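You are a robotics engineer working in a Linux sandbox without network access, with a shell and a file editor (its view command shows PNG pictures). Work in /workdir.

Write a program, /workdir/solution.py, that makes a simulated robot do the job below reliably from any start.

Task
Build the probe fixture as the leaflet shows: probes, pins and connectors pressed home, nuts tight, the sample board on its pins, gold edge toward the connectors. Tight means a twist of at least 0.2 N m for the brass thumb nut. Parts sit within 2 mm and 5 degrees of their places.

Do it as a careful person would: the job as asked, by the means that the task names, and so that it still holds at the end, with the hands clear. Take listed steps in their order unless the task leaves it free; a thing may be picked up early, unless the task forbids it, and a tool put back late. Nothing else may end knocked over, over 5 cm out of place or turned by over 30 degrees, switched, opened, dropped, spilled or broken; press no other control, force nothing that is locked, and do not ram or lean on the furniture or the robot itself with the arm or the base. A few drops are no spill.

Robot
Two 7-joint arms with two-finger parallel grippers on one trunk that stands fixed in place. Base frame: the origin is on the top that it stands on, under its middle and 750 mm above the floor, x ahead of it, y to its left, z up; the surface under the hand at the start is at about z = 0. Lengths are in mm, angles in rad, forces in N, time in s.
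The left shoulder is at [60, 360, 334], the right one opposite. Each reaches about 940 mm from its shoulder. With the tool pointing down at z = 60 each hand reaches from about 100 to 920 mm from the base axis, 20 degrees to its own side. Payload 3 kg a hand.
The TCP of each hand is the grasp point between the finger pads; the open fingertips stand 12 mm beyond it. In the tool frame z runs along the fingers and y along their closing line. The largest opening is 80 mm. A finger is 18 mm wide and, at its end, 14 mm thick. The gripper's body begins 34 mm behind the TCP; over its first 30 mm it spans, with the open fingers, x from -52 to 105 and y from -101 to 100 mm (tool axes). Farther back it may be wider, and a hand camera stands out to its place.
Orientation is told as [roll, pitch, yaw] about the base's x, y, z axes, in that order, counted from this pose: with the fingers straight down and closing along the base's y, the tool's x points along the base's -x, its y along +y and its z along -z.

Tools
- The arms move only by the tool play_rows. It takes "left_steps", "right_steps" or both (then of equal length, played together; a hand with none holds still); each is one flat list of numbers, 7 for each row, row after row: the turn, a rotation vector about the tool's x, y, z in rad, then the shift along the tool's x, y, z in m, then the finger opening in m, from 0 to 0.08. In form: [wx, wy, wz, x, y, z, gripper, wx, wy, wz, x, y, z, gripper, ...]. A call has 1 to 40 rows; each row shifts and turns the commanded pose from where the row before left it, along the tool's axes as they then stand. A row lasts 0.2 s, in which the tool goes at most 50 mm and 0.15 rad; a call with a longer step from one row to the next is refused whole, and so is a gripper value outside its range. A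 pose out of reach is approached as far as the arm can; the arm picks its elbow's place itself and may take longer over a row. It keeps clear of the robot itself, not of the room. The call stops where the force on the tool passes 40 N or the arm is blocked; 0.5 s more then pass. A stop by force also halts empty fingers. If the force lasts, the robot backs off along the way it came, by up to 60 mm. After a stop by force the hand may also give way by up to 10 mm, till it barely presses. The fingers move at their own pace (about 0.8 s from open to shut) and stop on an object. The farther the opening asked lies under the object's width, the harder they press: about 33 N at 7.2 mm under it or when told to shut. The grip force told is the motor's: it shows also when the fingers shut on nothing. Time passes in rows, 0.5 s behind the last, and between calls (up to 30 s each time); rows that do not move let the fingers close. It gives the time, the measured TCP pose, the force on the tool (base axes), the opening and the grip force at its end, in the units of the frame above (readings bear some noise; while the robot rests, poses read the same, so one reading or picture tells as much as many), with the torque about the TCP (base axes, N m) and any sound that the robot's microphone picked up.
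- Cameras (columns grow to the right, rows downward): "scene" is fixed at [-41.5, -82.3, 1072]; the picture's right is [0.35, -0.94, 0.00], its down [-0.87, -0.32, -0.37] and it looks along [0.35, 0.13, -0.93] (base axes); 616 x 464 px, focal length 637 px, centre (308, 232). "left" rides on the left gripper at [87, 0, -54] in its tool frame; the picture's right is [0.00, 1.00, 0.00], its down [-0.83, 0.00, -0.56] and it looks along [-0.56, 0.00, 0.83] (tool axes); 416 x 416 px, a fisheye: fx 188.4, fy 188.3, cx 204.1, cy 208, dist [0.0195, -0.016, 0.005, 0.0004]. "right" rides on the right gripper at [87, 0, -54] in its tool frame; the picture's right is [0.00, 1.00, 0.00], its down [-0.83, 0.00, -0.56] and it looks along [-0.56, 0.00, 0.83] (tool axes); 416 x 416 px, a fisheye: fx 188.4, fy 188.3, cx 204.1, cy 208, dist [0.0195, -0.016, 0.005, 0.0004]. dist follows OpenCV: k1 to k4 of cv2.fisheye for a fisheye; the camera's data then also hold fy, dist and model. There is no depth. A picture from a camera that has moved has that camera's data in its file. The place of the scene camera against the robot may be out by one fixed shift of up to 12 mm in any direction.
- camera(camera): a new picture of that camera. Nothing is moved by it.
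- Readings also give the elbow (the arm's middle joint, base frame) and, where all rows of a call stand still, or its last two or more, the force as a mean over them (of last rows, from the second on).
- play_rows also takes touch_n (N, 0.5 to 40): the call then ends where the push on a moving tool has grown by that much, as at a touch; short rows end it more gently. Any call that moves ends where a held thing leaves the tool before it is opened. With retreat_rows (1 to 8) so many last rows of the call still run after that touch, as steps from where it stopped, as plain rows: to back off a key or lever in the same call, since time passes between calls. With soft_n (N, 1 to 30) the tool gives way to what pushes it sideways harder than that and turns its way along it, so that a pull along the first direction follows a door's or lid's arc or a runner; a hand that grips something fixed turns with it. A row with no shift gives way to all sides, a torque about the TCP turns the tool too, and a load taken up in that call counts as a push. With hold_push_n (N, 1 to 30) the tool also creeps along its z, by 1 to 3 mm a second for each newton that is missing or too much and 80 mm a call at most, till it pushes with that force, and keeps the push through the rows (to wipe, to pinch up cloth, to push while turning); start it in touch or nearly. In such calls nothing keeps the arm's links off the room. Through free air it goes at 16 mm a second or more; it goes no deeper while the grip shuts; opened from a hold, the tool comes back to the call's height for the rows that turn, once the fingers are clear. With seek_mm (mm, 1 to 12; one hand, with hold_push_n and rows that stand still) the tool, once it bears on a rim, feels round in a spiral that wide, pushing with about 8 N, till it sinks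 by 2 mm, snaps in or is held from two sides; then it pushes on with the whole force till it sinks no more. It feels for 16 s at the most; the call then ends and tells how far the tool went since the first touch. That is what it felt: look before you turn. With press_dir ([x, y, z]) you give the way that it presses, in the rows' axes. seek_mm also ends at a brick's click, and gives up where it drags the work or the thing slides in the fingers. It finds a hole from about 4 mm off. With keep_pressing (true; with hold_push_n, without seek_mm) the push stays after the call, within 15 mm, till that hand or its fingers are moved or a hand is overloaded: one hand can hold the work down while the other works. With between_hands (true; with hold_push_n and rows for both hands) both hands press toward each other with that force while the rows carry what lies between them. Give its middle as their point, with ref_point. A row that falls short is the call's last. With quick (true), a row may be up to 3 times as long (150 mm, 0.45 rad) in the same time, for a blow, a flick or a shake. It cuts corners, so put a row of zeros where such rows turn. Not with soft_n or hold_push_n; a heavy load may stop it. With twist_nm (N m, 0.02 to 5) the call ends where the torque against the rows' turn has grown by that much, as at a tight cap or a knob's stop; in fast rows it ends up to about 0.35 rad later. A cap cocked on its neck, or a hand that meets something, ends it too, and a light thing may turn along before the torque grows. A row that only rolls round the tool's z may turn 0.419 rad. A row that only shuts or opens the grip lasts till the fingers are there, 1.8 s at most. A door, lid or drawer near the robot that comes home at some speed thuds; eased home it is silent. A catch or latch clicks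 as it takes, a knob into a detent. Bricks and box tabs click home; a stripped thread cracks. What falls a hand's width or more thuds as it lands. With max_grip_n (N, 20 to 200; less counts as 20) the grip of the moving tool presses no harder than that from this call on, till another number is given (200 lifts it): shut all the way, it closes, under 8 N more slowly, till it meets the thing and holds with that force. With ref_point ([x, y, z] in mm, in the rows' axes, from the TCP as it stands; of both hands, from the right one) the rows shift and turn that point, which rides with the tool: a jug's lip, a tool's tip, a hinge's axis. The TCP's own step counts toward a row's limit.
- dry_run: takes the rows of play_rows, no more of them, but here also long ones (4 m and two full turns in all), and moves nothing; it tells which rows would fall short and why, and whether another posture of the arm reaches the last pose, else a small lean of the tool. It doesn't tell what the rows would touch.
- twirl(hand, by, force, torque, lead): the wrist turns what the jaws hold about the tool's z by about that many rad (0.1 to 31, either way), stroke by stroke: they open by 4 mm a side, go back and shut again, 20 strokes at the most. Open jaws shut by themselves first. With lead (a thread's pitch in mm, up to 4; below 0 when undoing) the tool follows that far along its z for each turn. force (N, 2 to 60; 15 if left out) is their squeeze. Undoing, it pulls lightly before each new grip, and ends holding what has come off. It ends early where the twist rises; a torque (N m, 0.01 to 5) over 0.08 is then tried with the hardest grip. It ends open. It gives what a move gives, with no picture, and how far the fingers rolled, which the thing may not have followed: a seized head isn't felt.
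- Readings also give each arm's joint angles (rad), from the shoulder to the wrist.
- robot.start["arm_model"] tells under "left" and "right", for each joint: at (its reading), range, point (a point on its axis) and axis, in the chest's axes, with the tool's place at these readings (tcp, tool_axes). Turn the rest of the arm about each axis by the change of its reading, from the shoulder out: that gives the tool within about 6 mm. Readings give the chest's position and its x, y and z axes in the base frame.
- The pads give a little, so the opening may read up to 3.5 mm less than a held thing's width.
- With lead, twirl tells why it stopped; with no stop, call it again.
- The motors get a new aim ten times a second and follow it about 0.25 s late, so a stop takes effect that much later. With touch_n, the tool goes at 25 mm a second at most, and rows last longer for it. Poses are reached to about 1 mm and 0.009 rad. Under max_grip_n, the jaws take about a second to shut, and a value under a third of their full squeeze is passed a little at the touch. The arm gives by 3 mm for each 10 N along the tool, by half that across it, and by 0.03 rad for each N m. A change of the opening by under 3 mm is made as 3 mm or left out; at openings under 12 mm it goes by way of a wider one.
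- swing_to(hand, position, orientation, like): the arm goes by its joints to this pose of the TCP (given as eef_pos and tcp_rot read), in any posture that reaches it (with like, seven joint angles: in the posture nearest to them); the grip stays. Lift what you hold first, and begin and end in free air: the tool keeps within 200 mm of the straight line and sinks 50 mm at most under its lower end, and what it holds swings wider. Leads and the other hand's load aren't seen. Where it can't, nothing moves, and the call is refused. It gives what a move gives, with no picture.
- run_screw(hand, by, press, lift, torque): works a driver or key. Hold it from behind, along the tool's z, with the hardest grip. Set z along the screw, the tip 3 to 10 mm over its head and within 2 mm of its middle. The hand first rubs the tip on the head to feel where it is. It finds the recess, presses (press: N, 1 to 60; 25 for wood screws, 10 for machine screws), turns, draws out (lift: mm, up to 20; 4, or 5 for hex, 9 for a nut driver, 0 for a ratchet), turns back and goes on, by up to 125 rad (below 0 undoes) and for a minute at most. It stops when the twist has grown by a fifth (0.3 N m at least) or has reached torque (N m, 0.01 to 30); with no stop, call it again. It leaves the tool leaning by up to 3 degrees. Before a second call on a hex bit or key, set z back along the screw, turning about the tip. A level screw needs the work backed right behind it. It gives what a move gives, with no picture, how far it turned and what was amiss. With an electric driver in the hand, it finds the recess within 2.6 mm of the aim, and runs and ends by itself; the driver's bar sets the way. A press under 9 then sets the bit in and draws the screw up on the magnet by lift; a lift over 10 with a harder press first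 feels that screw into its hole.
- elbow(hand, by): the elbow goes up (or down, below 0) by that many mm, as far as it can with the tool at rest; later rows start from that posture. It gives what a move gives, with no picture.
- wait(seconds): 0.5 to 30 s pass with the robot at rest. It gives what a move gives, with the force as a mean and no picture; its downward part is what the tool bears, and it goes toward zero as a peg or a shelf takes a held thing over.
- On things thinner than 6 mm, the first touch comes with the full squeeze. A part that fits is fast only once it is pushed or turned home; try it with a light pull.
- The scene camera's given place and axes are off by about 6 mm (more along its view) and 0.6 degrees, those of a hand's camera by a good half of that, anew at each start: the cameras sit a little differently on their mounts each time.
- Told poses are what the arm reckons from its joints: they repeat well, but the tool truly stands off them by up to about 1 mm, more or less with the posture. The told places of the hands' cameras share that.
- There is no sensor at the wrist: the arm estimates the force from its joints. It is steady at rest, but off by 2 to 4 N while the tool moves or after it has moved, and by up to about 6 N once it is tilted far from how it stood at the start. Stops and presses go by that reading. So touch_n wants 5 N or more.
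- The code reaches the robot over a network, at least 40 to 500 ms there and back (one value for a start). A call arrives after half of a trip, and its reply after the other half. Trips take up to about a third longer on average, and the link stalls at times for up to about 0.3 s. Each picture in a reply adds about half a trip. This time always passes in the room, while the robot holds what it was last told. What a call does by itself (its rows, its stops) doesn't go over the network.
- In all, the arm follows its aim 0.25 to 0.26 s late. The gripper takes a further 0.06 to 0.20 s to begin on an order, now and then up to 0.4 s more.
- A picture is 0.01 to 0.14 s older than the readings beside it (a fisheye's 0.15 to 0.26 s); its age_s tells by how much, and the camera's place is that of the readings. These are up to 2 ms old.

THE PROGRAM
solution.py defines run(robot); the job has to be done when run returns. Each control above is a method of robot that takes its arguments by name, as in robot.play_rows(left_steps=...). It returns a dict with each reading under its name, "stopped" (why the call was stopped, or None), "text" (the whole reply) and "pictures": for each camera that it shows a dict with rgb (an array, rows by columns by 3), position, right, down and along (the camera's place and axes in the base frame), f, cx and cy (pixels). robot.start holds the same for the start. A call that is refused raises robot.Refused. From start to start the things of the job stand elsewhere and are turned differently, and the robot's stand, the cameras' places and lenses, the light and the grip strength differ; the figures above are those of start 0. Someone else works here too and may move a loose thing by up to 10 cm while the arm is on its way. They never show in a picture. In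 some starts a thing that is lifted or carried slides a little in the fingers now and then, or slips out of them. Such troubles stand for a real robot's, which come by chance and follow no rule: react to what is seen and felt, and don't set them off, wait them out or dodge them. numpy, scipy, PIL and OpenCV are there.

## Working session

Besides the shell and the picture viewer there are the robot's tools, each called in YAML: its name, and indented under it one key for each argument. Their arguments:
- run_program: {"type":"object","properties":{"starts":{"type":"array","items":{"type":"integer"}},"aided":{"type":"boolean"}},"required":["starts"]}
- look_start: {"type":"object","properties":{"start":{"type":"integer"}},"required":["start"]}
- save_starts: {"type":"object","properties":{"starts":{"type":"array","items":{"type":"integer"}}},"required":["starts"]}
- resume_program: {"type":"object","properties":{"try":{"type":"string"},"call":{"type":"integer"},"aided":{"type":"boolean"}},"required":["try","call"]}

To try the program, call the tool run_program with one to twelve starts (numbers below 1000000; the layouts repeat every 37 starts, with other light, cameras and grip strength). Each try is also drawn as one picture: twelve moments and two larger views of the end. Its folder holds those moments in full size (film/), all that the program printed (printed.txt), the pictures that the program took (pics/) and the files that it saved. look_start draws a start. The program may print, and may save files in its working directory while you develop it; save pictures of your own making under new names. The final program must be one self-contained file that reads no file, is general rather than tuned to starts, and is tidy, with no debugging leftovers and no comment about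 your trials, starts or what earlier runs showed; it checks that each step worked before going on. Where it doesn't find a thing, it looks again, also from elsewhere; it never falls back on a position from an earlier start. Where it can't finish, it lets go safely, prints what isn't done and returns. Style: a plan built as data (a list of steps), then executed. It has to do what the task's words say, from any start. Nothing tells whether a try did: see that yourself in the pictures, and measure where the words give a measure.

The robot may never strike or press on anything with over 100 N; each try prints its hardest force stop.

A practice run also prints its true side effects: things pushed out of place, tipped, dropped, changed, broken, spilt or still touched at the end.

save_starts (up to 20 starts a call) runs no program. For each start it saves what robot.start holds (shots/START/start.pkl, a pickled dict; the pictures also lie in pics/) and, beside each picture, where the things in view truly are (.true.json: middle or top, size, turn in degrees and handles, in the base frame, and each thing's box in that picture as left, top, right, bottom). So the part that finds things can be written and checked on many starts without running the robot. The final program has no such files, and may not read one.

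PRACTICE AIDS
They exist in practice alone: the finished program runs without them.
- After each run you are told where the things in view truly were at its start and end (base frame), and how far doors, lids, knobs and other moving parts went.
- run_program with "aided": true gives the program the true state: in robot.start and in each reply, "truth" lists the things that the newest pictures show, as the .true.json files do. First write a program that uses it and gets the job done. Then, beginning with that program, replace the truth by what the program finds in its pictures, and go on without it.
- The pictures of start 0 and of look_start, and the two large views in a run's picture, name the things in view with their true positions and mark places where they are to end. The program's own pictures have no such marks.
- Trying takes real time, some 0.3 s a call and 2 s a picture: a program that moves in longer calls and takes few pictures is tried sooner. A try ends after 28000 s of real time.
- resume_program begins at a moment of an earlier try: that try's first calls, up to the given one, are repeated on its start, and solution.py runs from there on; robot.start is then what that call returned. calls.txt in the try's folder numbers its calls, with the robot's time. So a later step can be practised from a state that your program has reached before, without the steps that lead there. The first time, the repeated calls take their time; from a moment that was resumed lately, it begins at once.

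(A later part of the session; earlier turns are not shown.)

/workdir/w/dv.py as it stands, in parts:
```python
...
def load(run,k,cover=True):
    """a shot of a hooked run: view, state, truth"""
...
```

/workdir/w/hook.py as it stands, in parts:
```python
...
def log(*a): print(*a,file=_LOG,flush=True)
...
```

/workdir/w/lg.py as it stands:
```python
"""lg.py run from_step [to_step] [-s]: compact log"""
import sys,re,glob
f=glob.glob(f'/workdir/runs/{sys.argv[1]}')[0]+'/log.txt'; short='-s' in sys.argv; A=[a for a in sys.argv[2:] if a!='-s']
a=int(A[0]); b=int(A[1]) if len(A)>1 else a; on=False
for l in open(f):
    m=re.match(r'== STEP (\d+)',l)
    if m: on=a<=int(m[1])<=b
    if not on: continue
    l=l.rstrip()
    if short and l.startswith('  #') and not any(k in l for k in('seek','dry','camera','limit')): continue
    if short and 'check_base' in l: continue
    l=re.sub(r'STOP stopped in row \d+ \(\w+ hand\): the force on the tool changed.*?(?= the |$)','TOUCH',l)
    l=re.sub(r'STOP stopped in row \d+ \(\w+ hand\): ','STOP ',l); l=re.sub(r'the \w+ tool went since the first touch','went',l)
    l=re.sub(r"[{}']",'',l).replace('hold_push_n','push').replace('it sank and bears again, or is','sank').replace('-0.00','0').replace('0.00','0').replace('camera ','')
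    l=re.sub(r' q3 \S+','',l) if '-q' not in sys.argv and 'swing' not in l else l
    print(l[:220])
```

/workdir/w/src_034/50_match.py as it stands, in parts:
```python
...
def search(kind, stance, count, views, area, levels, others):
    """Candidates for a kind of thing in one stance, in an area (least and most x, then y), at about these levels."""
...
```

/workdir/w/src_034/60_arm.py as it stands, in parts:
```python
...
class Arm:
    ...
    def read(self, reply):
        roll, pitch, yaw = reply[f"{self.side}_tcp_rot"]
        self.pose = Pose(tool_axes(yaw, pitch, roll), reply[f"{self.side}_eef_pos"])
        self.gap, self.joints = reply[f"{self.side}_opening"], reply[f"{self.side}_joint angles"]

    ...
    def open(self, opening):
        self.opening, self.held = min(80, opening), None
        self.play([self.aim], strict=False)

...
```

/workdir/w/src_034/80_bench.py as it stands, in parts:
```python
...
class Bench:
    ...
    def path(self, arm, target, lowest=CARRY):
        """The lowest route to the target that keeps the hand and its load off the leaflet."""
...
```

```bash
cd /workdir/w; grep -n "STEP 20\|STEP 18" /workdir/runs/034_start30/log.txt; awk '/== STEP 20/{f=1} f' /workdir/runs/034_start30/log.txt | cut -c1-260 | head -120
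```

```text
798:== STEP 18 the nut at (86, -18) after call 650 at 1300s
1040:== STEP 20 the board at (0, 20) after call 871 at 1788s
== STEP 20 the board at (0, 20) after call 871 at 1788s
WAY 12.9 board (281.1,398.4,28.2) t0.0 y-2.3 | l c5.5 g5.4 w27 t45 z39 play13 | l c2.0 g5.4 w27 t45 z103 play7 
  #873 1796s r 32r  (260.1,-740.6,340.8) (-0.00,0.00,-0.00) F (0,-2,1) Mz0.10 o31.6 g0 q7 -0.84 q3 -0.64 
  #874 1797s l 1r  (260.1,740.0,340.4) (0.00,-0.00,-0.00) F (1,1,0) Mz-0.04 o40.2 g0 q7 -0.86 q3 -0.60 
  #875 1799s l swing_to {'hand': 'left', 'position': [260.1, 739.9, 340.0], 'orientation': [0.0, 0.0, 0.0], 'like': [-1.0863183977578734, -0.445, -0.0, 2.428, -0.276, 1.103, -1.086318397757874]} (260.2,739.9,339.8) (0.00,-0.00,-0.00) F (0,2,2) Mz0.13 o40.2 g0 
  #877 1804s l 22r  (282.5,437.6,159.8) (0.00,0.79,1.53) F (-0,3,0) Mz0.17 o40.2 g0 q7 0.36 q3 0.17 
  #878 1808s l 6r {'touch_n': 12} (282.5,437.6,77.7) (0.00,0.79,1.53) F (1,-1,1) Mz0.11 o40.2 g0 q7 0.21 q3 0.17 
  #879 1808s camera left shot 107
   grasp: board 0.61 (281.8,399.5,28.0) t0.2 y-2.0 TRUE (281,399,28) t0 y-2
  #880 1811s l 4r {'touch_n': 6} (282.2,423.1,62.2) (0.00,0.79,1.53) F (0,4,1) Mz0.28 o40.2 g0 q7 0.17 q3 0.20 
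  #881 1813s l 5r {'touch_n': 6} (282.0,399.9,39.0) (0.00,0.79,1.53) F (2,2,2) Mz-0.07 o40.2 g0 q7 0.11 q3 0.24 
  #882 1814s l 1r  (282.0,400.0,39.0) (0.00,0.79,1.53) F (2,2,2) Mz-0.09 o27.3 g29 q7 0.11 q3 0.24 
  #883 1816s l 4r  (281.8,399.4,68.7) (0.00,0.79,1.53) F (1,4,-1) Mz-0.06 o27.3 g29 q7 0.18 q3 0.24 
  #884 1816s dry left hand would fall short: row 5, 6, 9 (row 5: joint 4 at its end (1 is at the shoulder); short by 19.0 mm and 0.14 rad; another posture of the arm reaches the last pose)
MISHAP the left arm doesn't reach the place in that posture
  #885 1816s dry left hand would fall short: row 5, 6, 9 (row 5: joint 4 at its end (1 is at the shoulder); short by 19.0 mm and 0.14 rad; another posture of the arm reaches the last pose)
MISHAP the left arm doesn't reach the place in that posture
  #887 1822s l 24r  (259.7,740.1,340.9) (-0.00,0.00,-0.00) F (1,1,-0) Mz-0.06 o27.3 g29 q7 -1.04 q3 -0.13 
  #888 1822s dry left hand would fall short: row 5, 6, 7, 8, 9, 10, 11 (row 5: the arm would meet the robot's body; short by 50.0 mm and 0.14 rad; another posture of the arm reaches the last pose)
MISHAP the left arm doesn't reach the place in that posture
DO set_down
  #890 1828s l 22r  (356.6,359.2,70.6) (0.00,0.78,-1.04) F (-0,1,0) Mz0.06 o27.3 g29 q7 -0.07 q3 0.83 
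  #891 1832s l 19r {'touch_n': 6} (356.5,358.5,27.1) (0.00,0.78,-1.04) F (-2,2,1) Mz0.08 o27.3 g29 q7 0.05 q3 0.72 STOP stopped in row 17 (left hand): the force on the tool changed
  #892 1833s l 4r {'touch_n': 6} (356.5,358.6,27.1) (0.00,0.78,-1.04) F (-3,1,2) Mz0.02 o27.3 g29 q7 0.05 q3 0.71 STOP stopped in row 2 (left hand): the force on the tool changed 
  #893 1834s l 1r  (356.4,358.5,27.0) (0.00,0.78,-1.04) F (-3,1,1) Mz-0.01 o34.3 g0 q7 0.05 q3 0.71 
  #894 1836s l 4r  (356.7,359.0,76.7) (0.00,0.78,-1.04) F (1,3,1) Mz-0.08 o34.3 g0 q7 -0.09 q3 0.82 
MISHAP the board didn't go home
DO hunt
  #895 1837s l 3r  (356.5,358.6,173.6) (0.00,0.78,-1.05) F (0,1,2) Mz0.02 o79.9 g0 q7 -0.50 q3 0.92 
  #896 1839s l swing_to {'hand': 'left', 'position': [356.5, 358.6, 173.44], 'orientation': [0.0020000000000000018, 0.7839999999999998, -1.0439999999999998], 'like': [0.004385936788791955, -0.178, 0.0, 2.691, -0.415, 1.182, -1.0404408529880653]} (356.1,358.3,1
  #898 1842s l 11r  (240.0,136.8,145.8) (-0.00,0.35,-1.05) F (-2,2,1) Mz0.06 o79.9 g0 q7 -0.26 q3 0.65 
  #899 1842s camera left shot 108
  #900 1844s l 1r  (239.6,137.0,163.8) (-0.00,0.35,-1.05) F (-1,1,-0) Mz-0.21 o79.9 g0 q7 -0.28 q3 0.63 
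  #901 1845s l swing_to {'hand': 'left', 'position': [239.80279472134865, 136.53932752933773, 163.24], 'orientation': [0.0, 0.3500000000000001, -1.0471975511965974], 'like': [0.8932926744773386, -0.344, 0.0, 2.829, 0.187, 0.953, -0.1539048767192588]} (239.9,13
  #903 1849s l 15r  (257.1,166.5,145.8) (0.00,0.35,-0.00) F (1,2,2) Mz0.18 o79.9 g0 q7 0.42 q3 0.08 
  #904 1849s camera left shot 109
NOTE base 0.68 (222.9,166.0,40.2) t0.0 y145.0 TRUE (223,167,40) t0 y145
DO hunt
  #906 1855s l 11r  (390.2,359.7,146.0) (0.00,0.35,-0.00) F (1,2,2) Mz0.35 o79.9 g0 q7 0.03 q3 -0.23 
  #907 1855s camera left shot 110
  #909 1862s l 27r  (365.2,364.0,149.7) (-0.00,-0.00,-2.62) F (0,1,3) Mz0.07 o79.9 g0 q7 -2.32 q3 -0.61 
  #910 1862s camera left shot 111
NOTE board 0.57 (355.6,358.7,15.3) t4.4 y-150.0 TRUE (356,358,16) t7 y-150
WAY 3.5 board (355.6,358.7,15.3) t4.4 y-150.0 | l c0.6 g1.5 w28 t12 z24 play13 | l c1.3 g1.5 w28 t15 z102 play7 
  #911 1864s l 1r  (365.6,364.3,160.7) (-0.00,-0.00,-2.62) F (-1,1,-1) Mz0.00 o40.8 g0 q7 -2.32 q3 -0.59 
  #912 1866s l swing_to {'hand': 'left', 'position': [365.73276850324913, 364.46072571770355, 160.54], 'orientation': [0.0, 0.0, -2.6179938779914944], 'like': [-0.01492113318878463, -0.454, -0.0, 2.993, -0.464, 0.586, -2.6329150111802795]} (365.3,364.5,160.7) 
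  #914 1873s l 32r  (368.5,357.7,78.9) (0.05,0.20,0.54) F (-1,2,2) Mz-0.01 o40.8 g0 q7 0.41 q3 0.33 
  #915 1873s camera left shot 112
   grasp: board 0.64 (356.1,358.1,16.4) t5.1 y-150.1 TRUE (356,358,16) t7 y-150
  #916 1875s l 4r {'touch_n': 6} (365.3,356.3,58.0) (0.06,0.20,0.54) F (-1,2,4) Mz0.16 o40.8 g0 q7 0.46 q3 0.31 
  #917 1878s l 5r {'touch_n': 6} (358.1,354.1,26.0) (0.06,0.20,0.54) F (0,2,0) Mz0.21 o40.8 g0 q7 0.58 q3 0.27 
  #918 1879s l 1r  (358.3,354.2,26.0) (0.06,0.20,0.54) F (0,2,1) Mz0.22 o27.3 g29 q7 0.58 q3 0.27 
  #919 1881s l 4r  (358.2,354.4,55.7) (0.06,0.20,0.54) F (1,2,-0) Mz0.06 o27.3 g29 q7 0.50 q3 0.35 
  #921 1885s l 19r  (135.8,39.0,160.1) (0.00,0.27,-0.61) F (-0,1,2) Mz-0.10 o27.3 g29 q7 0.26 q3 0.88 
  #922 1885s camera left shot 113
HOLD (138.0,42.6,150.5) t1.8 y144.7 TRUE (137,43,150) t2 y145 tcp in part (-0.1,3.9,18.8) lean (1.7,-14.4) best 0.62
   check_base: base 0.58 (222.6,165.9,40.9) t0.0 y145.2 TRUE (223,167,40) t0 y145
  #923 1888s l 4r  (209.0,146.1,159.5) (-0.02,0.25,-0.60) F (0,1,2) Mz0.01 o27.3 g30 q7 -0.06 q3 0.63 
  #924 1889s l 3r  (209.0,145.7,122.1) (-0.03,0.25,-0.61) F (-1,4,1) Mz0.24 o27.3 g29 q7 -0.05 q3 0.68 
  #925 1889s camera left shot 114
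HOLD (211.2,149.0,112.4) t0.1 y145.2 TRUE (210,150,112) t1 y146 tcp in part (-0.1,4.0,18.8) lean (1.6,-14.4) best 0.66
  #926 1892s l 3r  (209.1,145.7,116.1) (-0.03,0.25,-0.61) F (1,3,1) Mz0.26 o27.3 g28 q7 -0.05 q3 0.69 
  #927 1894s l 9r {'touch_n': 6} (209.6,145.8,102.2) (-0.03,0.26,-0.61) F (1,2,1) Mz0.09 o27.3 g29 q7 -0.04 q3 0.70 STOP stopped in row 9 (left hand): the force on the tool changed 
  #928 1896s l 1r  (209.6,145.8,102.2) (-0.03,0.26,-0.61) F (1,2,1) Mz0.09 o34.3 g0 q7 -0.04 q3 0.70 
  #929 1897s l 4r  (209.1,146.0,152.2) (-0.03,0.26,-0.61) F (0,1,2) Mz0.00 o34.3 g0 q7 -0.06 q3 0.63 
  #930 1897s camera left shot 115
   check_base: base 0.61 (222.3,165.7,41.5) t0.0 y145.0 TRUE (223,167,40) t0 y145
   as_seen: board 0.64 (211.4,149.0,92.7) t0.3 y145.1 TRUE (211,150,92) t1 y146
   as_seen: board 0.64 (211.4,149.0,93.0) t0.4 y145.1 TRUE (211,150,92) t1 y146
   as_seen: board 0.47 (211.2,148.9,95.5) t0.3 y144.9 TRUE (211,150,92) t1 y146
  #932 1904s l 26r  (259.7,739.3,340.3) (0.00,0.00,0.00) F (-1,1,1) Mz-0.07 o34.3 g0 q7 -0.93 q3 -0.42 
END at 1904s, 932 calls, 116 shots, cpu 135 mem 515
```

```bash
cd /workdir/w; cat t65.py; python3 t65.py '034*' 2>&1 | head -20; python3 lg.py 034_start57 4 6 | cut -c1-230
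```

```text
"""seated parts: true height and tilt, from the last shot that shows them"""
import glob,pickle,sys,os,numpy as np
for run in sorted(glob.glob('/workdir/runs/'+sys.argv[1])):
    fs=sorted(glob.glob(run+'/shots/*.pkl'),key=lambda f:int(os.path.basename(f)[:-4]))
    seen={}; base=None
    for f in fs[25:]:
        s=pickle.load(open(f,'rb'))
        for t in s['truth'] or []:
            if t['name']=='fixture base': base=t
        if not base: continue
        a=np.radians(base['yaw']); R=np.array([[np.cos(a),np.sin(a)],[-np.sin(a),np.cos(a)]])
        for t in s['truth'] or []:
            p=R@(np.array(t['centre'][:2])-base['centre'][:2])
            if abs(p[0])<110 and abs(p[1])<85 and t['centre'][2]<96 and t['name']!='fixture base':
                seen[(t['name'][:9],round(p[0]/14),round(p[1]/17))]=(t['centre'][2],t['tilt'],t['foot_top_z'],p)
    print(os.path.basename(run))
    for grp in (('red probe','blue prob'),('locating ',),('grey conn','green con'),('guide pla','green sam'),('brass thu',)):
        print('   ',' '.join(f"{k[0][:7]}:{v[2][0]:.0f}-{v[2][1]:.0f}t{v[1]}" for k,v in seen.items() if k[0] in grp))
034_start30
    red pro:36-82t0 red pro:36-82t0 red pro:36-82t0 blue pr:36-82t0 blue pr:36-82t0 blue pr:36-82t0
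    locatin:36-94t0 locatin:36-94t1
    grey co:37-65t0
    guide p:63-82t0 green s:83-101t1
    
034_start31
    red pro:36-82t0 red pro:36-82t0 red pro:36-82t0 blue pr:36-82t0 blue pr:36-82t0 blue pr:36-82t0
    locatin:36-94t1 locatin:36-94t1
    grey co:37-65t0
    guide p:63-82t0 green s:83-101t1
    
034_start35
    red pro:36-82t0 red pro:36-82t0 red pro:36-82t0 blue pr:36-82t0 blue pr:36-82t0 blue pr:36-82t0
    locatin:36-94t2 locatin:36-94t1
    grey co:37-65t0 green c:37-65t0
    guide p:63-82t0 green s:83-101t0
    
034_start49
    red pro:36-82t0 red pro:36-82t0 red pro:36-82t0 blue pr:36-82t0 blue pr:36-82t0 blue pr:36-82t0
== STEP 4 the blue probe at (0, 3) after call 158 at 267s
WAY 1.4 blue probe (243.6,-9.3,31.6) t0.0 y-90.6 | l c0.7 g0.0 w11 t0 z33 play13 | l c0.7 g0.0 w11 t0 z61 play7
  #160 272s l 17r  (243.4,-8.9,88.7) (0,0,-1.58) F (-0,-2,1) Mz0.17 o23.8 g0 q7 -0.43
  #161 272s left shot 36
   grasp: blue probe 0.66 (242.7,-9.6,31.6) t0.1 y-90.6 TRUE (243,-10,32) t0 y-90
  #162 274s l 4r touch_n: 6 (242.4,-9.1,66.8) (0,0,-1.58) F (0,-0,2) Mz0.08 o23.8 g0 q7 -0.40
  #163 276s l 5r touch_n: 6 (242.6,-9.5,33.7) (0,0,-1.58) F (0,-1,4) Mz0.07 o23.8 g0 q7 -0.39
  #164 277s l 1r  (242.1,-8.4,33.8) (0,0,-1.58) F (0,-1,3) Mz0.09 o9.9 g28 q7 -0.39
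  #165 278s l 4r  (242.3,-8.7,63.9) (0,0,-1.58) F (-1,0,1) Mz-0.07 o9.9 g28 q7 -0.41
  #167 281s l 12r  (317.3,165.4,161.3) (0,0,-1.58) F (-0,-1,0) Mz0.19 o9.9 g28 q7 -0.88
  #168 281s left shot 37
HOLD (317.1,164.3,160.9) t0.3 y-90.7 TRUE (317,164,160) t0 y-90 tcp in part (-1.1,0.1,23.0) lean (0.0,-0.0) best 0.37
   check_base: base 0.58 (314.9,165.2,39.6) t0.0 y-90.4 TRUE (315,165,40) t0 y-90
  #169 283s l 6r  (318.8,166.2,78.5) (0,0,-1.58) F (-1,-1,3) Mz0.09 o9.9 g29 q7 -0.94
  #170 283s left shot 38
HOLD (318.6,165.1,78.0) t0.2 y-90.8 TRUE (319,165,77) t0 y-90 tcp in part (-1.1,0.2,23.1) lean (0.0,0.0) best 0.27
   check_base: base 0.64 (314.8,164.8,39.9) t0.0 y-90.4 TRUE (315,165,40) t0 y-90
  #171 285s l 3r  (318.5,166.6,72.9) (0,0,-1.58) F (0,-1,3) Mz0.26 o9.9 g28 q7 -0.95
  #172 286s l 9r touch_n: 6 (318.1,166.5,69.8) (0,0,-1.58) F (-0,-1,3) Mz0.18 o9.9 g28 q7 -0.95 TOUCH
  #173 287s l 3r  (318.4,165.7,72.4) (0,0,-1.57) F (1,0,1) Mz0.04 o9.9 g28 q7 -0.94
  #174 288s l 9r touch_n: 6 (318.1,165.9,69.7) (0,0,-1.57) F (-0,1,3) Mz0.12 o9.9 g28 q7 -0.94 TOUCH
  #175 290s l 3r  (317.7,164.5,72.6) (0.01,-0.01,-1.57) F (1,-0,0) Mz0.05 o9.9 g29 q7 -0.95
  #176 291s l 9r touch_n: 6 (317.6,164.1,70.3) (0.01,-0.01,-1.57) F (1,-1,2) Mz0.16 o9.9 g28 q7 -0.96 TOUCH
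  #177 292s l 3r  (318.6,164.7,72.2) (-0.01,0,-1.57) F (0,-0,2) Mz0.07 o9.9 g28 q7 -0.97
  #178 293s l 9r touch_n: 6 (318.2,165.7,66.6) (-0.01,0,-1.57) F (1,-1,2) Mz0.09 o9.9 g28 q7 -0.99 TOUCH
  #179 296s l 13r touch_n: 21 (318.0,165.8,62.4) (-0.01,0,-1.57) F (-1,2,-1) Mz-0.06 o9.9 g28 q7 -1.00 TOUCH
  #180 297s l 2r  (318.1,165.8,62.4) (-0.01,0,-1.57) F (-1,3,-0) Mz-0.05 o9.9 g28 q7 -0.99
  #181 299s l 1r  (319.5,164.7,63.0) (-0.01,0,-1.58) F (0,0,2) Mz-0.11 o17.8 g0 q7 -1.00
  #182 300s l 4r  (318.9,165.2,112.8) (-0.01,0,-1.58) F (0,-0,0) Mz-0.05 o17.8 g0 q7 -0.91
  #183 300s left shot 39
   check_base: base 0.65 (314.7,165.0,39.3) t0.0 y-90.3 TRUE (315,165,40) t0 y-90
   as_seen: blue probe 0.31 (317.8,165.0,58.6) t0.0 y-90.3 TRUE (318,164,62) t2 y-86
   as_seen: blue probe 0.48 (317.8,165.0,61.7) t0.1 y-90.3 TRUE (318,164,62) t2 y-86
   as_seen: blue probe 0.31 (317.9,165.0,65.0) t0.1 y-90.3 TRUE (318,164,62) t2 y-86
== STEP 5 the blue probe at (-28, 37) after call 183 at 300s
WAY 1.5 blue probe (243.2,-59.3,31.5) t0.0 y-90.7 | l c0.8 g0.0 w11 t0 z33 play13 | l c0.7 g0.0 w11 t0 z60 play7
  #185 304s l 15r  (242.4,-59.4,89.0) (0,0,-2.37) F (1,1,2) Mz0.15 o24.0 g0 q7 -1.15
  #186 304s left shot 40
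   grasp: blue probe 0.49 (243.1,-60.0,31.6) t0.1 y44.3 TRUE (243,-60,32) t0 y-90
  #187 306s l 4r touch_n: 6 (243.1,-60.1,67.5) (0,0,-2.37) F (0,-0,3) Mz0.15 o24.0 g0 q7 -1.16
  #188 308s l 5r touch_n: 6 (243.0,-60.0,34.6) (0,0,-2.37) F (0,0,2) Mz0.18 o24.0 g0 q7 -1.14
  #189 309s l 1r  (243.0,-60.0,34.6) (0,0,-2.38) F (0,0,2) Mz0.19 o9.9 g28 q7 -1.15
  #190 310s l 4r  (242.4,-60.0,64.2) (0,0,-2.38) F (0,-0,2) Mz-0.08 o9.9 g28 q7 -1.15
  #192 316s l 23r  (353.0,192.1,160.9) (0,0,-0.27) F (-1,-0,2) Mz0.09 o9.9 g28 q7 0.27
  #193 316s left shot 41
HOLD (352.9,192.0,159.6) t0.1 y164.4 TRUE (353,192,159) t0 y30 tcp in part (-0.1,-0.1,23.9) lean (0.0,0.0) best 0.43
   check_base: base 0.53 (314.6,165.2,39.1) t0.0 y-90.3 TRUE (315,165,40) t0 y-90
  #194 318s l 6r  (352.7,192.1,78.9) (0,0,-0.27) F (0,-2,3) Mz0.14 o9.9 g28 q7 0.24
  #195 318s left shot 42
HOLD (352.5,191.9,77.5) t0.1 y164.3 TRUE (353,192,77) t0 y30 tcp in part (-0.1,-0.2,24.0) lean (-0.0,0.0) best 0.33
   check_base: base 0.54 (314.5,164.9,39.6) t0.0 y-90.4 TRUE (315,165,40) t0 y-90
  #196 319s l 3r  (352.5,192.6,73.0) (0,0,-0.27) F (0,-2,2) Mz0.11 o9.9 g28 q7 0.23
  #197 321s l 9r touch_n: 6 (352.6,192.6,67.8) (0,0,-0.27) F (-0,-1,2) Mz0.17 o9.9 g28 q7 0.23 TOUCH
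  #198 324s l 13r touch_n: 21 (352.9,192.1,63.8) (0,-0.01,-0.27) F (-1,-2,4) Mz0.01 o9.9 g28 q7 0.23 TOUCH
  #199 329s l 8r push: 17, seek_mm: 3 (351.2,192.8,58.5) (0,-0.01,-0.27) F (0,-2,3) Mz0.09 o9.9 g28 q7 0.23 STOP sank went: [-1.8, 0.6, -5.2] heard: snap
  #200 330s l 2r  (351.6,192.7,58.5) (0,0,-0.27) F (-4,-1,4) Mz0.13 o9.9 g28 q7 0.22
  #201 332s l 1r  (351.6,192.7,58.5) (0,0,-0.27) F (0,-1,2) Mz0.15 o18.0 g0 q7 0.22
  #202 333s l 4r  (352.6,193.2,108.7) (0,0,-0.27) F (-1,-1,1) Mz0.11 o18.0 g0 q7 0.25
  #203 333s left shot 43
   check_base: base 0.52 (314.7,165.1,39.9) t0.0 y-90.3 TRUE (315,165,40) t0 y-90
   as_seen: blue probe 0.47 (351.8,192.9,59.4) t0.0 y164.7 TRUE (352,193,60) t0 y30
   as_seen: blue probe 0.46 (351.7,192.9,61.0) t0.0 y164.7 TRUE (352,193,60) t0 y30
   as_seen: blue probe 0.19 (351.7,192.9,65.3) t0.1 y164.7 TRUE (352,193,60) t0 y30
== STEP 6 the blue probe at (0, 37) after call 203 at 333s
WAY 1.9 blue probe (288.8,-59.7,31.2) t0.0 y-93.6 | l c0.2 g0.6 w11 t0 z36 play13 | l c1.0 g0.6 w11 t0 z63 play7
  #205 340s l 27r  (289.0,-60.1,91.1) (0,0,-2.68) F (-0,0,3) Mz0.09 o24.0 g0 q7 -1.59
  #206 340s left shot 44
   grasp: blue probe 0.52 (289.3,-61.0,31.3) t0.1 y-153.6 TRUE (289,-60,32) t0 y-90
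  #207 342s l 4r touch_n: 6 (289.7,-60.8,69.0) (0,0,-2.68) F (0,2,2) Mz0.22 o24.0 g0 q7 -1.58
  #208 344s l 5r touch_n: 6 (289.5,-61.0,36.1) (0,0,-2.68) F (-2,0,1) Mz0.16 o24.0 g0 q7 -1.57
  #209 345s l 1r  (289.5,-61.0,36.1) (0,0,-2.68) F (-2,1,1) Mz0.18 o9.9 g28 q7 -1.57
  #210 347s l 4r  (289.4,-61.4,66.1) (0,0,-2.68) F (-0,-1,0) Mz-0.15 o9.9 g28 q7 -1.57
  #212 350s l 13r  (352.0,164.5,159.9) (0,-0.01,-2.10) F (1,-1,2) Mz0.10 o9.9 g28 q7 -1.46
  #213 350s left shot 45
HOLD (351.9,164.3,155.2) t0.3 y-120.2 TRUE (352,165,156) t1 y-56 tcp in part (-0.2,-0.0,27.3) lean (-0.0,-0.0) best 0.35
   check_base: base 0.67 (315.0,164.9,39.3) t0.0 y-90.4 TRUE (315,165,40) t0 y-90
  #214 352s l 5r  (352.4,165.2,81.9) (0,0,-2.10) F (-1,1,2) Mz0.33 o9.9 g28 q7 -1.53
  #215 352s left shot 46
HOLD (352.2,165.1,78.6) t0.3 y-120.3 TRUE (352,165,78) t1 y-56 tcp in part (-0.2,0.1,25.9) lean (-0.0,-0.0) best 0.38
   check_base: base 0.64 (314.6,165.1,39.4) t0.0 y-90.3 TRUE (315,165,40) t0 y-90
  #216 353s l 3r  (351.5,164.7,74.9) (0,0,-2.10) F (-1,1,1) Mz0.28 o9.9 g28 q7 -1.55
  #217 355s l 9r touch_n: 6 (351.8,164.7,68.6) (0,0,-2.10) F (-1,-0,2) Mz0.20 o9.9 g28 q7 -1.57 TOUCH
  #218 358s l 13r touch_n: 21 (351.9,164.7,61.2) (0.01,0,-2.10) F (-1,1,16) Mz0.19 o9.9 g28 q7 -1.59  heard: snap
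  #219 359s l 2r  (352.0,164.7,61.2) (0,0,-2.10) F (0,-1,3) Mz0.18 o9.9 g28 q7 -1.59
  #220 360s l 1r  (352.0,164.7,61.1) (0,0,-2.10) F (0,-1,2) Mz0.21 o17.8 g0 q7 -1.59
  #221 362s l 4r  (351.8,164.4,111.1) (0,0,-2.10) F (-0,0,1) Mz0.05 o17.8 g0 q7 -1.48
  #222 362s left shot 47
   check_base: base 0.66 (314.9,165.0,39.4) t0.0 y-90.3 TRUE (315,165,40) t0 y-90
   as_seen: blue probe 0.52 (352.0,164.8,59.2) t0.1 y-120.3 TRUE (352,165,59) t0 y-55
   as_seen: blue probe 0.50 (352.1,164.9,60.4) t0.1 y-120.3 TRUE (352,165,59) t0 y-55
   as_seen: blue probe 0.20 (352.0,164.8,64.9) t0.0 y-120.3 TRUE (352,165,59) t0 y-55
```

```bash
cd /workdir/w; grep -n "#17[5-9]\|#18[0-3] " /workdir/runs/034_start57/log.txt | cut -c1-420; sed -n '178,182p' /workdir/runs/034_start57/calls.txt | cut -c1-600; python3 - <<'EOF'
import pickle,glob,os,numpy as np
run='/workdir/runs/034_start57'
fs=sorted(glob.glob(run+'/shots/*.pkl'),key=lambda f:int(os.path.basename(f)[:-4]))
last=None
for f in fs[38:]:
    s=pickle.load(open(f,'rb'))
    r=[(t['name'][:6],t['centre'],t['tilt'],t['foot_top_z']) for t in s['truth'] or [] if ('probe' in t['name'] and np.hypot(t['centre'][0]-335,t['centre'][1]-175)<30) or 'sample' in t['name'] and t['centre'][2]>60]
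    if r!=last: print(os.path.basename(f),s['n'],r)
    last=r
EOF
```

```text
206:  #175 290s l 3r  (317.7,164.5,72.6) (0.01,-0.01,-1.57) F (1,-0,0) Mz0.05 o9.9 g29 q7 -0.95 q3 -0.11 
207:  #176 291s l 9r {'touch_n': 6} (317.6,164.1,70.3) (0.01,-0.01,-1.57) F (1,-1,2) Mz0.16 o9.9 g28 q7 -0.96 q3 -0.10 STOP stopped in row 3 (left hand): the force on the tool changed 
208:  #177 292s l 3r  (318.6,164.7,72.2) (-0.01,0.00,-1.57) F (0,-0,2) Mz0.07 o9.9 g28 q7 -0.97 q3 -0.10 
209:  #178 293s l 9r {'touch_n': 6} (318.2,165.7,66.6) (-0.01,0.00,-1.57) F (1,-1,2) Mz0.09 o9.9 g28 q7 -0.99 q3 -0.09 STOP stopped in row 5 (left hand): the force on the tool changed 
210:  #179 296s l 13r {'touch_n': 21} (318.0,165.8,62.4) (-0.01,0.00,-1.57) F (-1,2,-1) Mz-0.06 o9.9 g28 q7 -1.00 q3 -0.09 STOP stopped in row 11 (left hand): the force on the tool changed heard: snap
211:  #180 297s l 2r  (318.1,165.8,62.4) (-0.01,0.00,-1.57) F (-1,3,-0) Mz-0.05 o9.9 g28 q7 -0.99 q3 -0.09 
212:  #181 299s l 1r  (319.5,164.7,63.0) (-0.01,0.00,-1.58) F (0,0,2) Mz-0.11 o17.8 g0 q7 -1.00 q3 -0.09 
213:  #182 300s l 4r  (318.9,165.2,112.8) (-0.01,0.00,-1.58) F (0,-0,0) Mz-0.05 o17.8 g0 q7 -0.91 q3 -0.12 
214:  #183 300s camera left shot 39
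178 293.4 s play_rows
179 296.2 s play_rows
180 297.2 s play_rows
181 298.6 s play_rows
182 300.0 s play_rows
38.pkl 170 [('blue p', [319.0, 165.0, 77.0], 0, [54.0, 100.0]), ('red pr', [318.0, 193.0, 59.0], 1, [36.0, 82.0])]
39.pkl 183 [('blue p', [318.0, 164.0, 62.0], 2, [39.0, 85.0]), ('red pr', [318.0, 193.0, 59.0], 1, [36.0, 82.0])]
41.pkl 193 [('blue p', [318.0, 164.0, 62.0], 2, [39.0, 85.0]), ('blue p', [353.0, 192.0, 159.0], 0, [136.0, 182.0]), ('red pr', [318.0, 193.0, 59.0], 1, [36.0, 82.0])]
42.pkl 195 [('blue p', [318.0, 164.0, 62.0], 2, [39.0, 85.0]), ('blue p', [353.0, 192.0, 77.0], 0, [54.0, 100.0]), ('red pr', [318.0, 193.0, 59.0], 1, [36.0, 82.0])]
43.pkl 203 [('blue p', [318.0, 165.0, 62.0], 1, [39.0, 85.0]), ('blue p', [352.0, 193.0, 60.0], 0, [37.0, 83.0]), ('red pr', [318.0, 193.0, 59.0], 1, [36.0, 82.0])]
45.pkl 213 [('blue p', [318.0, 165.0, 62.0], 1, [39.0, 85.0]), ('blue p', [352.0, 193.0, 60.0], 0, [37.0, 83.0]), ('blue p', [352.0, 165.0, 156.0], 1, [133.0, 179.0]), ('red pr', [318.0, 193.0, 59.0], 1, [36.0, 82.0])]
46.pkl 215 [('blue p', [318.0, 165.0, 62.0], 1, [39.0, 85.0]), ('blue p', [352.0, 193.0, 60.0], 0, [37.0, 83.0]), ('blue p', [352.0, 165.0, 78.0], 1, [55.0, 101.0]), ('red pr', [318.0, 193.0, 59.0], 1, [36.0, 82.0])]
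47.pkl 222 [('blue p', [318.0, 165.0, 62.0], 1, [39.0, 85.0]), ('blue p', [352.0, 193.0, 60.0], 0, [37.0, 83.0]), ('blue p', [352.0, 165.0, 59.0], 0, [36.0, 82.0]), ('red pr', [318.0, 193.0, 59.0], 1, [36.0, 82.0])]
55.pkl 262 [('blue p', [318.0, 165.0, 62.0], 1, [39.0, 85.0]), ('blue p', [352.0, 193.0, 60.0], 0, [37.0, 83.0]), ('blue p', [352.0, 165.0, 59.0], 0, [36.0, 82.0]), ('red pr', [318.0, 193.0, 59.0], 0, [36.0, 82.0])]
62.pkl 312 [('blue p', [318.0, 165.0, 62.0], 0, [39.0, 85.0]), ('blue p', [352.0, 193.0, 60.0], 0, [37.0, 83.0]), ('blue p', [352.0, 165.0, 59.0], 0, [36.0, 82.0]), ('red pr', [318.0, 193.0, 59.0], 0, [36.0, 82.0])]
122.pkl 847 [('green ', [206.0, 167.0, 148.0], 0, [139.0, 157.0]), ('blue p', [318.0, 165.0, 62.0], 0, [39.0, 85.0]), ('blue p', [352.0, 193.0, 60.0], 0, [37.0, 83.0]), ('blue p', [352.0, 165.0, 59.0], 0, [36.0, 82.0]), ('red pr', [318.0, 193.0, 59.0], 0, [36.0, 82.0])]
123.pkl 850 [('green ', [335.0, 166.0, 112.0], 1, [101.0, 123.0]), ('blue p', [318.0, 165.0, 62.0], 0, [39.0, 85.0]), ('blue p', [352.0, 193.0, 60.0], 0, [37.0, 83.0]), ('blue p', [352.0, 165.0, 59.0], 0, [36.0, 82.0]), ('red pr', [318.0, 193.0, 59.0], 0, [36.0, 82.0])]
124.pkl 855 [('green ', [336.0, 165.0, 92.0], 3, [81.0, 103.0]), ('blue p', [318.0, 165.0, 62.0], 0, [39.0, 85.0]), ('blue p', [352.0, 193.0, 60.0], 0, [37.0, 83.0]), ('blue p', [352.0, 165.0, 59.0], 0, [36.0, 82.0]), ('red pr', [318.0, 193.0, 59.0], 0, [36.0, 82.0])]
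```

```bash
cd /workdir/w; cat > t90.py <<'EOF'
"""press-ins: how the shove/seek ended and the true foot height after"""
import glob,re,sys,pickle,os,numpy as np,collections
rows=[]
for run in sorted(sum((glob.glob('/workdir/runs/'+p) for p in sys.argv[1:]),[])):
    if not os.path.exists(run+'/log.txt'): continue
    txt=open(run+'/log.txt').read()
    for blk in txt.split('== STEP ')[1:]:
        k=int(blk.split()[0])
        if not 1<=k<=10: continue
        L=blk.split('\n'); ev=[]
        for i,l in enumerate(L):
            m=re.search(r"#(\d+) .* (\d+)r (\{.*?\}) \((.*?)\) \(.*?\) F \((.*?)\)",l)
            if m and (re.search(r"'touch_n': (2\d|30)",l) or 'seek_mm' in l):
                ev.append((('seek' if 'seek_mm' in l else 'shove'),'STOP' in l,'snap' in l,float(m[4].split(',')[2]),m[5].split(',')[2],int(m[1]),re.search(r'in row (\d+)',l)[1]+'/'+m[2] if 'in row' in l else ''))
        sh=[int(x) for x in re.findall(r'shot (\d+)',blk)]
        if not sh or not ev: continue
        s=pickle.load(open(f'{run}/shots/{sh[-1]}.pkl','rb'))
        nm=['probe']*7+['pin']*2+['connector']*2
        T=[t for t in s['truth'] or [] if nm[k] in t['name']]
        if not T: continue
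        t=min(T,key=lambda t:np.hypot(*(np.array(t['centre'][:2])-s['pose'][1][:2])))
        hold=re.findall(r'tcp in part \((.*?)\)',blk)[-1].split(',')[2]
        seen=[(float(a),float(b)) for a,b in re.findall(r'as_seen: .*? (\d\.\d\d) \([-\d.]+,[-\d.]+,([-\d.]+)\)',blk)][-3:]
        rows.append((os.path.basename(run),k,nm[k],ev,t['foot_top_z'],t['tilt'],float(hold),seen))
pickle.dump(rows,open('press.pkl','wb'))
C=collections.defaultdict(list)
for r in rows:
    key=(r[2],' '.join(f"{e[0]}{'S' if e[1] and e[0]=='shove' else ''}{'*' if e[2] else ''}" for e in r[3][-3:]))
    C[key].append(r[4][0])
for k,v in sorted(C.items()): print(k,len(v),dict(collections.Counter(v)))
EOF
python3 t90.py '027*' '028*' '029*' '03*'
```

```text
('connector', 'seek shove seek*') 1 {37.0: 1}
('connector', 'seek shove* shove') 3 {37.0: 3}
('connector', 'seek shoveS* shoveS') 1 {37.0: 1}
('connector', 'shove seek shove*') 1 {37.0: 1}
('connector', 'shove seek*') 1 {37.0: 1}
('connector', 'shove*') 10 {37.0: 10}
('connector', 'shove* shove') 52 {37.0: 52}
('connector', 'shoveS seek*') 1 {37.0: 1}
('connector', 'shoveS seek* shove') 4 {37.0: 4}
('connector', 'shoveS*') 2 {37.0: 2}
('connector', 'shoveS* shove') 1 {37.0: 1}
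('connector', 'shoveS* shoveS') 1 {37.0: 1}
('pin', 'shove*') 55 {36.0: 54, 37.0: 1}
('pin', 'shoveS seek*') 2 {36.0: 2}
('pin', 'shoveS*') 21 {36.0: 20, 37.0: 1}
('probe', 'shove seek shove*') 5 {37.0: 1, 36.0: 4}
('probe', 'shove seek*') 6 {36.0: 6}
('probe', 'shove*') 193 {36.0: 193}
('probe', 'shoveS seek shove*') 5 {36.0: 5}
('probe', 'shoveS seek shoveS*') 2 {36.0: 2}
('probe', 'shoveS seek*') 6 {36.0: 5, 37.0: 1}
('probe', 'shoveS*') 23 {36.0: 22, 39.0: 1}
```

```bash
cd /workdir/w; python3 - <<'EOF'
import pickle
rows=pickle.load(open('press.pkl','rb'))
for r in rows:
    if r[2]=='connector': continue
    e=r[3][-1]
    if (e[0]=='shove' and e[1]) or r[4][0]!=36 or e[0]=='seek':
        print(r[0],r[1],r[2],[(x[0],x[1],x[2],round(x[3]-r[6]-36,1),x[4],x[6]) for x in r[3][-2:]],r[4],r[5],r[7])
import numpy as np
v=np.array([r[3][-1][3]-r[6]-36 for r in rows if r[2]!='connector' and r[3][-1][0]=='shove' and not r[3][-1][1]])
print(np.percentile(v,[0,5,25,50,75,95,100]))
EOF
```

```text
027_start2 5 probe [('shove', True, False, 3.1, '5', '14/14'), ('seek', True, True, -2.4, '3', '8/8')] [36.0, 82.0] 1 [(0.52, 58.9), (0.48, 61.2), (0.21, 65.8)]
027_start23 8 pin [('shove', False, True, -5.0, '21', '')] [37.0, 95.0] 0 [(0.48, 64.3), (0.43, 67.2), (0.35, 69.0)]
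027_start26 2 probe [('shove', True, True, 0.5, '3', '12/12')] [36.0, 82.0] 0 [(0.48, 57.9), (0.44, 60.2), (0.28, 64.7)]
027_start26 3 probe [('shove', True, True, -0.1, '3', '13/13')] [36.0, 82.0] 1 [(0.49, 57.5), (0.42, 59.6), (0.2, 65.2)]
027_start26 5 probe [('shove', True, True, 0.2, '3', '12/13')] [36.0, 82.0] 2 [(0.51, 59.0), (0.5, 60.9), (0.41, 63.7)]
027_start26 7 pin [('shove', True, True, 0.8, '1', '14/16')] [36.0, 94.0] 1 [(0.33, 64.8), (0.33, 66.2), (0.26, 70.0)]
027_start26 8 pin [('shove', True, True, 0.3, '4', '15/15')] [36.0, 94.0] 2 [(0.28, 63.3), (0.32, 67.2), (0.31, 69.6)]
027_start40 7 pin [('shove', True, False, 4.1, '-0', '16/17'), ('seek', True, True, -6.2, '2', '8/8')] [36.0, 94.0] 1 [(0.44, 63.7), (0.38, 66.6), (0.31, 68.3)]
027_start40 8 pin [('shove', True, True, 0.2, '-0', '13/16')] [36.0, 94.0] 2 [(0.5, 64.6), (0.51, 66.3), (0.44, 69.1)]
027_start5 7 pin [('shove', True, True, 0.1, '2', '12/15')] [36.0, 94.0] 1 [(0.29, 64.1), (0.28, 66.7), (0.17, 70.5)]
031_start37 3 probe [('shove', True, True, 0.4, '2', '13/13')] [36.0, 82.0] 2 [(0.58, 59.0), (0.52, 60.5), (0.22, 65.7)]
031_start38 3 probe [('shove', True, True, 0.7, '2', '12/12')] [36.0, 82.0] 2 [(0.5, 58.5), (0.44, 60.9), (0.21, 65.6)]
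031_start38 6 probe [('seek', True, False, 5.3, '2', '8/8'), ('shove', True, True, 0.7, '2', '13/13')] [36.0, 83.0] 2 [(0.48, 58.9), (0.43, 61.8), (0.18, 65.4)]
031_start38 7 pin [('shove', True, True, -0.1, '1', '13/17')] [36.0, 94.0] 0 [(0.29, 63.2), (0.26, 66.1), (0.16, 68.8)]
031_start38 8 pin [('shove', True, True, 0.4, '2', '15/15')] [36.0, 94.0] 0 [(0.55, 63.3), (0.41, 66.4), (0.28, 71.3)]
031_start41 7 pin [('shove', True, True, -0.7, '3', '15/16')] [37.0, 95.0] 1 [(0.31, 62.4), (0.34, 65.6), (0.17, 69.8)]
031_start48 6 probe [('shove', False, False, 4.2, '19', ''), ('seek', True, True, -1.6, '2', '8/8')] [36.0, 82.0] 2 [(0.52, 59.6), (0.49, 61.0), (0.17, 66.5)]
031_start48 8 pin [('shove', True, True, 0.1, '1', '10/15')] [36.0, 94.0] 1 [(0.54, 63.6), (0.53, 66.2), (0.32, 69.1)]
031_start51 4 probe [('shove', True, False, 4.6, '4', '12/14'), ('seek', True, True, -1.2, '2', '8/8')] [36.0, 82.0] 0 [(0.52, 58.8), (0.32, 61.4), (0.18, 65.7)]
031_start51 5 probe [('shove', True, True, 0.5, '4', '13/13')] [36.0, 82.0] 0 [(0.53, 58.5), (0.43, 60.9), (0.16, 65.7)]
031_start51 7 pin [('shove', True, True, 0.2, '4', '16/17')] [36.0, 94.0] 0 [(0.34, 64.3), (0.36, 65.7), (0.2, 69.2)]
032_start15 1 probe [('seek', True, False, 4.5, '-1', '8/8'), ('shove', False, True, 0.9, '13', '')] [37.0, 83.0] 1 [(0.55, 59.3), (0.5, 60.5), (0.2, 66.2)]
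032_start15 2 probe [('shove', False, False, 0.9, '19', ''), ('seek', True, True, -3.1, '2', '8/8')] [36.0, 82.0] 2 [(0.57, 59.2), (0.49, 61.0), (0.2, 65.9)]
032_start16 1 probe [('shove', True, True, 0.3, '5', '11/13')] [36.0, 82.0] 2 [(0.5, 59.5), (0.47, 60.5), (0.17, 66.0)]
032_start18 2 probe [('shove', True, True, 1.8, '3', '13/14')] [36.0, 83.0] 2 [(0.54, 59.8), (0.5, 61.0), (0.19, 66.2)]
032_start18 3 probe [('shove', True, True, 0.1, '2', '13/15')] [36.0, 82.0] 0 [(0.59, 58.7), (0.32, 62.3), (0.2, 65.8)]
032_start18 4 probe [('shove', True, True, 0.7, '1', '10/13')] [36.0, 82.0] 0 [(0.5, 59.2), (0.38, 61.3), (0.16, 66.2)]
032_start18 6 probe [('shove', True, True, 0.4, '1', '10/12')] [36.0, 82.0] 1 [(0.55, 59.2), (0.47, 60.3), (0.16, 65.6)]
032_start18 7 pin [('shove', True, True, 1.0, '2', '15/15')] [36.0, 94.0] 0 [(0.44, 64.9), (0.36, 67.7), (0.28, 70.7)]
032_start21 8 pin [('shove', True, True, -0.5, '1', '14/14')] [36.0, 94.0] 1 [(0.63, 63.5), (0.49, 66.4), (0.31, 71.2)]
032_start22 4 probe [('shove', True, True, -0.6, '4', '14/14')] [36.0, 82.0] 1 [(0.48, 59.0), (0.43, 60.6), (0.14, 66.7)]
032_start22 8 pin [('shove', True, False, 4.5, '-2', '12/18'), ('seek', True, True, -3.0, '2', '8/8')] [36.0, 94.0] 2 [(0.54, 65.0), (0.43, 67.9), (0.28, 72.0)]
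032_start25 1 probe [('shove', True, True, 0.6, '3', '11/12')] [36.0, 82.0] 2 [(0.5, 59.7), (0.43, 62.0), (0.21, 64.5)]
032_start25 7 pin [('shove', True, True, 0.3, '3', '14/14')] [36.0, 94.0] 1 [(0.37, 64.9), (0.28, 67.6), (0.2, 70.9)]
032_start25 8 pin [('shove', True, True, 0.7, '0', '14/14')] [36.0, 94.0] 2 [(0.46, 65.9), (0.45, 66.9), (0.39, 71.0)]
032_start27 8 pin [('shove', True, True, 0.1, '2', '15/15')] [36.0, 94.0] 1 [(0.41, 64.8), (0.32, 67.5), (0.25, 70.7)]
033_start29 3 probe [('shove', True, True, 0.1, '2', '12/14')] [36.0, 82.0] 1 [(0.55, 57.7), (0.42, 60.7), (0.2, 66.4)]
033_start31 4 probe [('shove', True, False, 2.5, '-3', '11/14'), ('seek', True, True, -0.7, '1', '8/8')] [36.0, 82.0] 2 [(0.5, 59.1), (0.42, 61.4), (0.18, 66.3)]
033_start31 5 probe [('shove', True, True, -0.7, '0', '14/14')] [36.0, 83.0] 2 [(0.51, 59.0), (0.45, 61.0), (0.19, 66.1)]
033_start31 7 pin [('shove', True, True, 0.3, '2', '12/15')] [36.0, 95.0] 1 [(0.41, 65.7), (0.33, 68.7), (0.3, 69.6)]
033_start31 8 pin [('shove', True, True, 0.4, '1', '15/15')] [36.0, 94.0] 1 [(0.6, 64.5), (0.49, 67.6), (0.37, 70.4)]
033_start32 7 pin [('shove', True, True, 0.7, '4', '12/15')] [36.0, 94.0] 0 [(0.35, 64.7), (0.35, 67.1), (0.26, 70.6)]
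033_start34 2 probe [('shove', False, False, 3.5, '17', ''), ('seek', True, True, -2.7, '2', '8/8')] [36.0, 82.0] 0 [(0.45, 58.9), (0.4, 60.3), (0.17, 65.8)]
033_start34 5 probe [('shove', True, True, 0.9, '3', '15/15')] [36.0, 82.0] 2 [(0.42, 60.1), (0.4, 61.5), (0.15, 66.1)]
033_start35 8 pin [('shove', True, True, 0.6, '3', '10/15')] [36.0, 94.0] 0 [(0.58, 64.5), (0.5, 67.5), (0.33, 70.9)]
034_start31 2 probe [('shove', False, False, 2.7, '18', ''), ('seek', True, True, -1.7, '2', '8/8')] [36.0, 82.0] 2 [(0.54, 59.8), (0.52, 60.4), (0.18, 65.7)]
034_start31 3 probe [('seek', True, False, 6.7, '1', '8/8'), ('shove', True, True, 1.6, '2', '14/14')] [36.0, 82.0] 2 [(0.53, 58.5), (0.49, 60.9), (0.22, 65.3)]
034_start31 4 probe [('shove', True, False, 5.3, '2', '8/13'), ('seek', True, True, -0.5, '2', '8/8')] [36.0, 82.0] 2 [(0.5, 59.3), (0.47, 60.9), (0.23, 65.4)]
034_start35 8 pin [('shove', True, True, 0.5, '2', '13/15')] [36.0, 94.0] 1 [(0.62, 65.0), (0.5, 68.0), (0.37, 70.3)]
034_start49 1 probe [('shove', True, True, 0.6, '2', '12/14')] [36.0, 82.0] 2 [(0.54, 59.0), (0.49, 60.6), (0.24, 65.3)]
034_start49 3 probe [('shove', True, True, 0.6, '2', '11/12')] [36.0, 82.0] 2 [(0.6, 59.1), (0.54, 60.4), (0.19, 66.1)]
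034_start49 4 probe [('shove', True, True, 0.6, '2', '13/14')] [36.0, 82.0] 2 [(0.43, 59.4), (0.34, 62.0), (0.24, 65.9)]
034_start49 8 pin [('shove', True, True, 0.9, '2', '13/14')] [36.0, 94.0] 2 [(0.28, 65.7), (0.24, 67.6), (0.16, 71.7)]
034_start54 4 probe [('shove', False, False, 3.5, '19', ''), ('seek', True, True, -1.5, '1', '8/8')] [36.0, 82.0] 1 [(0.41, 59.1), (0.36, 60.5), (0.12, 64.5)]
034_start54 5 probe [('shove', False, False, 2.9, '19', ''), ('seek', True, True, -2.1, '0', '8/8')] [36.0, 82.0] 1 [(0.51, 58.1), (0.28, 60.9), (0.13, 65.3)]
034_start57 4 probe [('shove', True, True, 3.3, '-1', '11/13')] [39.0, 85.0] 2 [(0.31, 58.6), (0.48, 61.7), (0.31, 65.0)]
034_start57 5 probe [('shove', True, False, 3.8, '4', '13/13'), ('seek', True, True, -1.5, '3', '8/8')] [37.0, 83.0] 0 [(0.47, 59.4), (0.46, 61.0), (0.19, 65.3)]
034_start61 1 probe [('shove', True, False, 7.1, '2', '8/14'), ('seek', True, True, -0.8, '1', '8/8')] [36.0, 82.0] 2 [(0.54, 59.3), (0.52, 60.6), (0.2, 65.6)]
034_start61 4 probe [('shove', True, True, 0.9, '1', '13/14')] [36.0, 82.0] 2 [(0.52, 59.2), (0.46, 61.0), (0.21, 65.0)]
034_start61 5 probe [('shove', True, True, 0.3, '2', '13/13')] [36.0, 82.0] 1 [(0.49, 59.8), (0.43, 61.5), (0.19, 65.8)]
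034_start61 6 probe [('shove', True, True, 0.7, '-0', '12/12')] [36.0, 82.0] 2 [(0.55, 59.6), (0.49, 60.9), (0.17, 65.7)]
034_start61 7 pin [('shove', True, True, 1.6, '0', '15/16')] [36.0, 94.0] 1 [(0.59, 64.6), (0.51, 66.6), (0.32, 71.6)]
[-5.    -1.915 -0.3    0.2    0.6    1.1    2.5  ]
```

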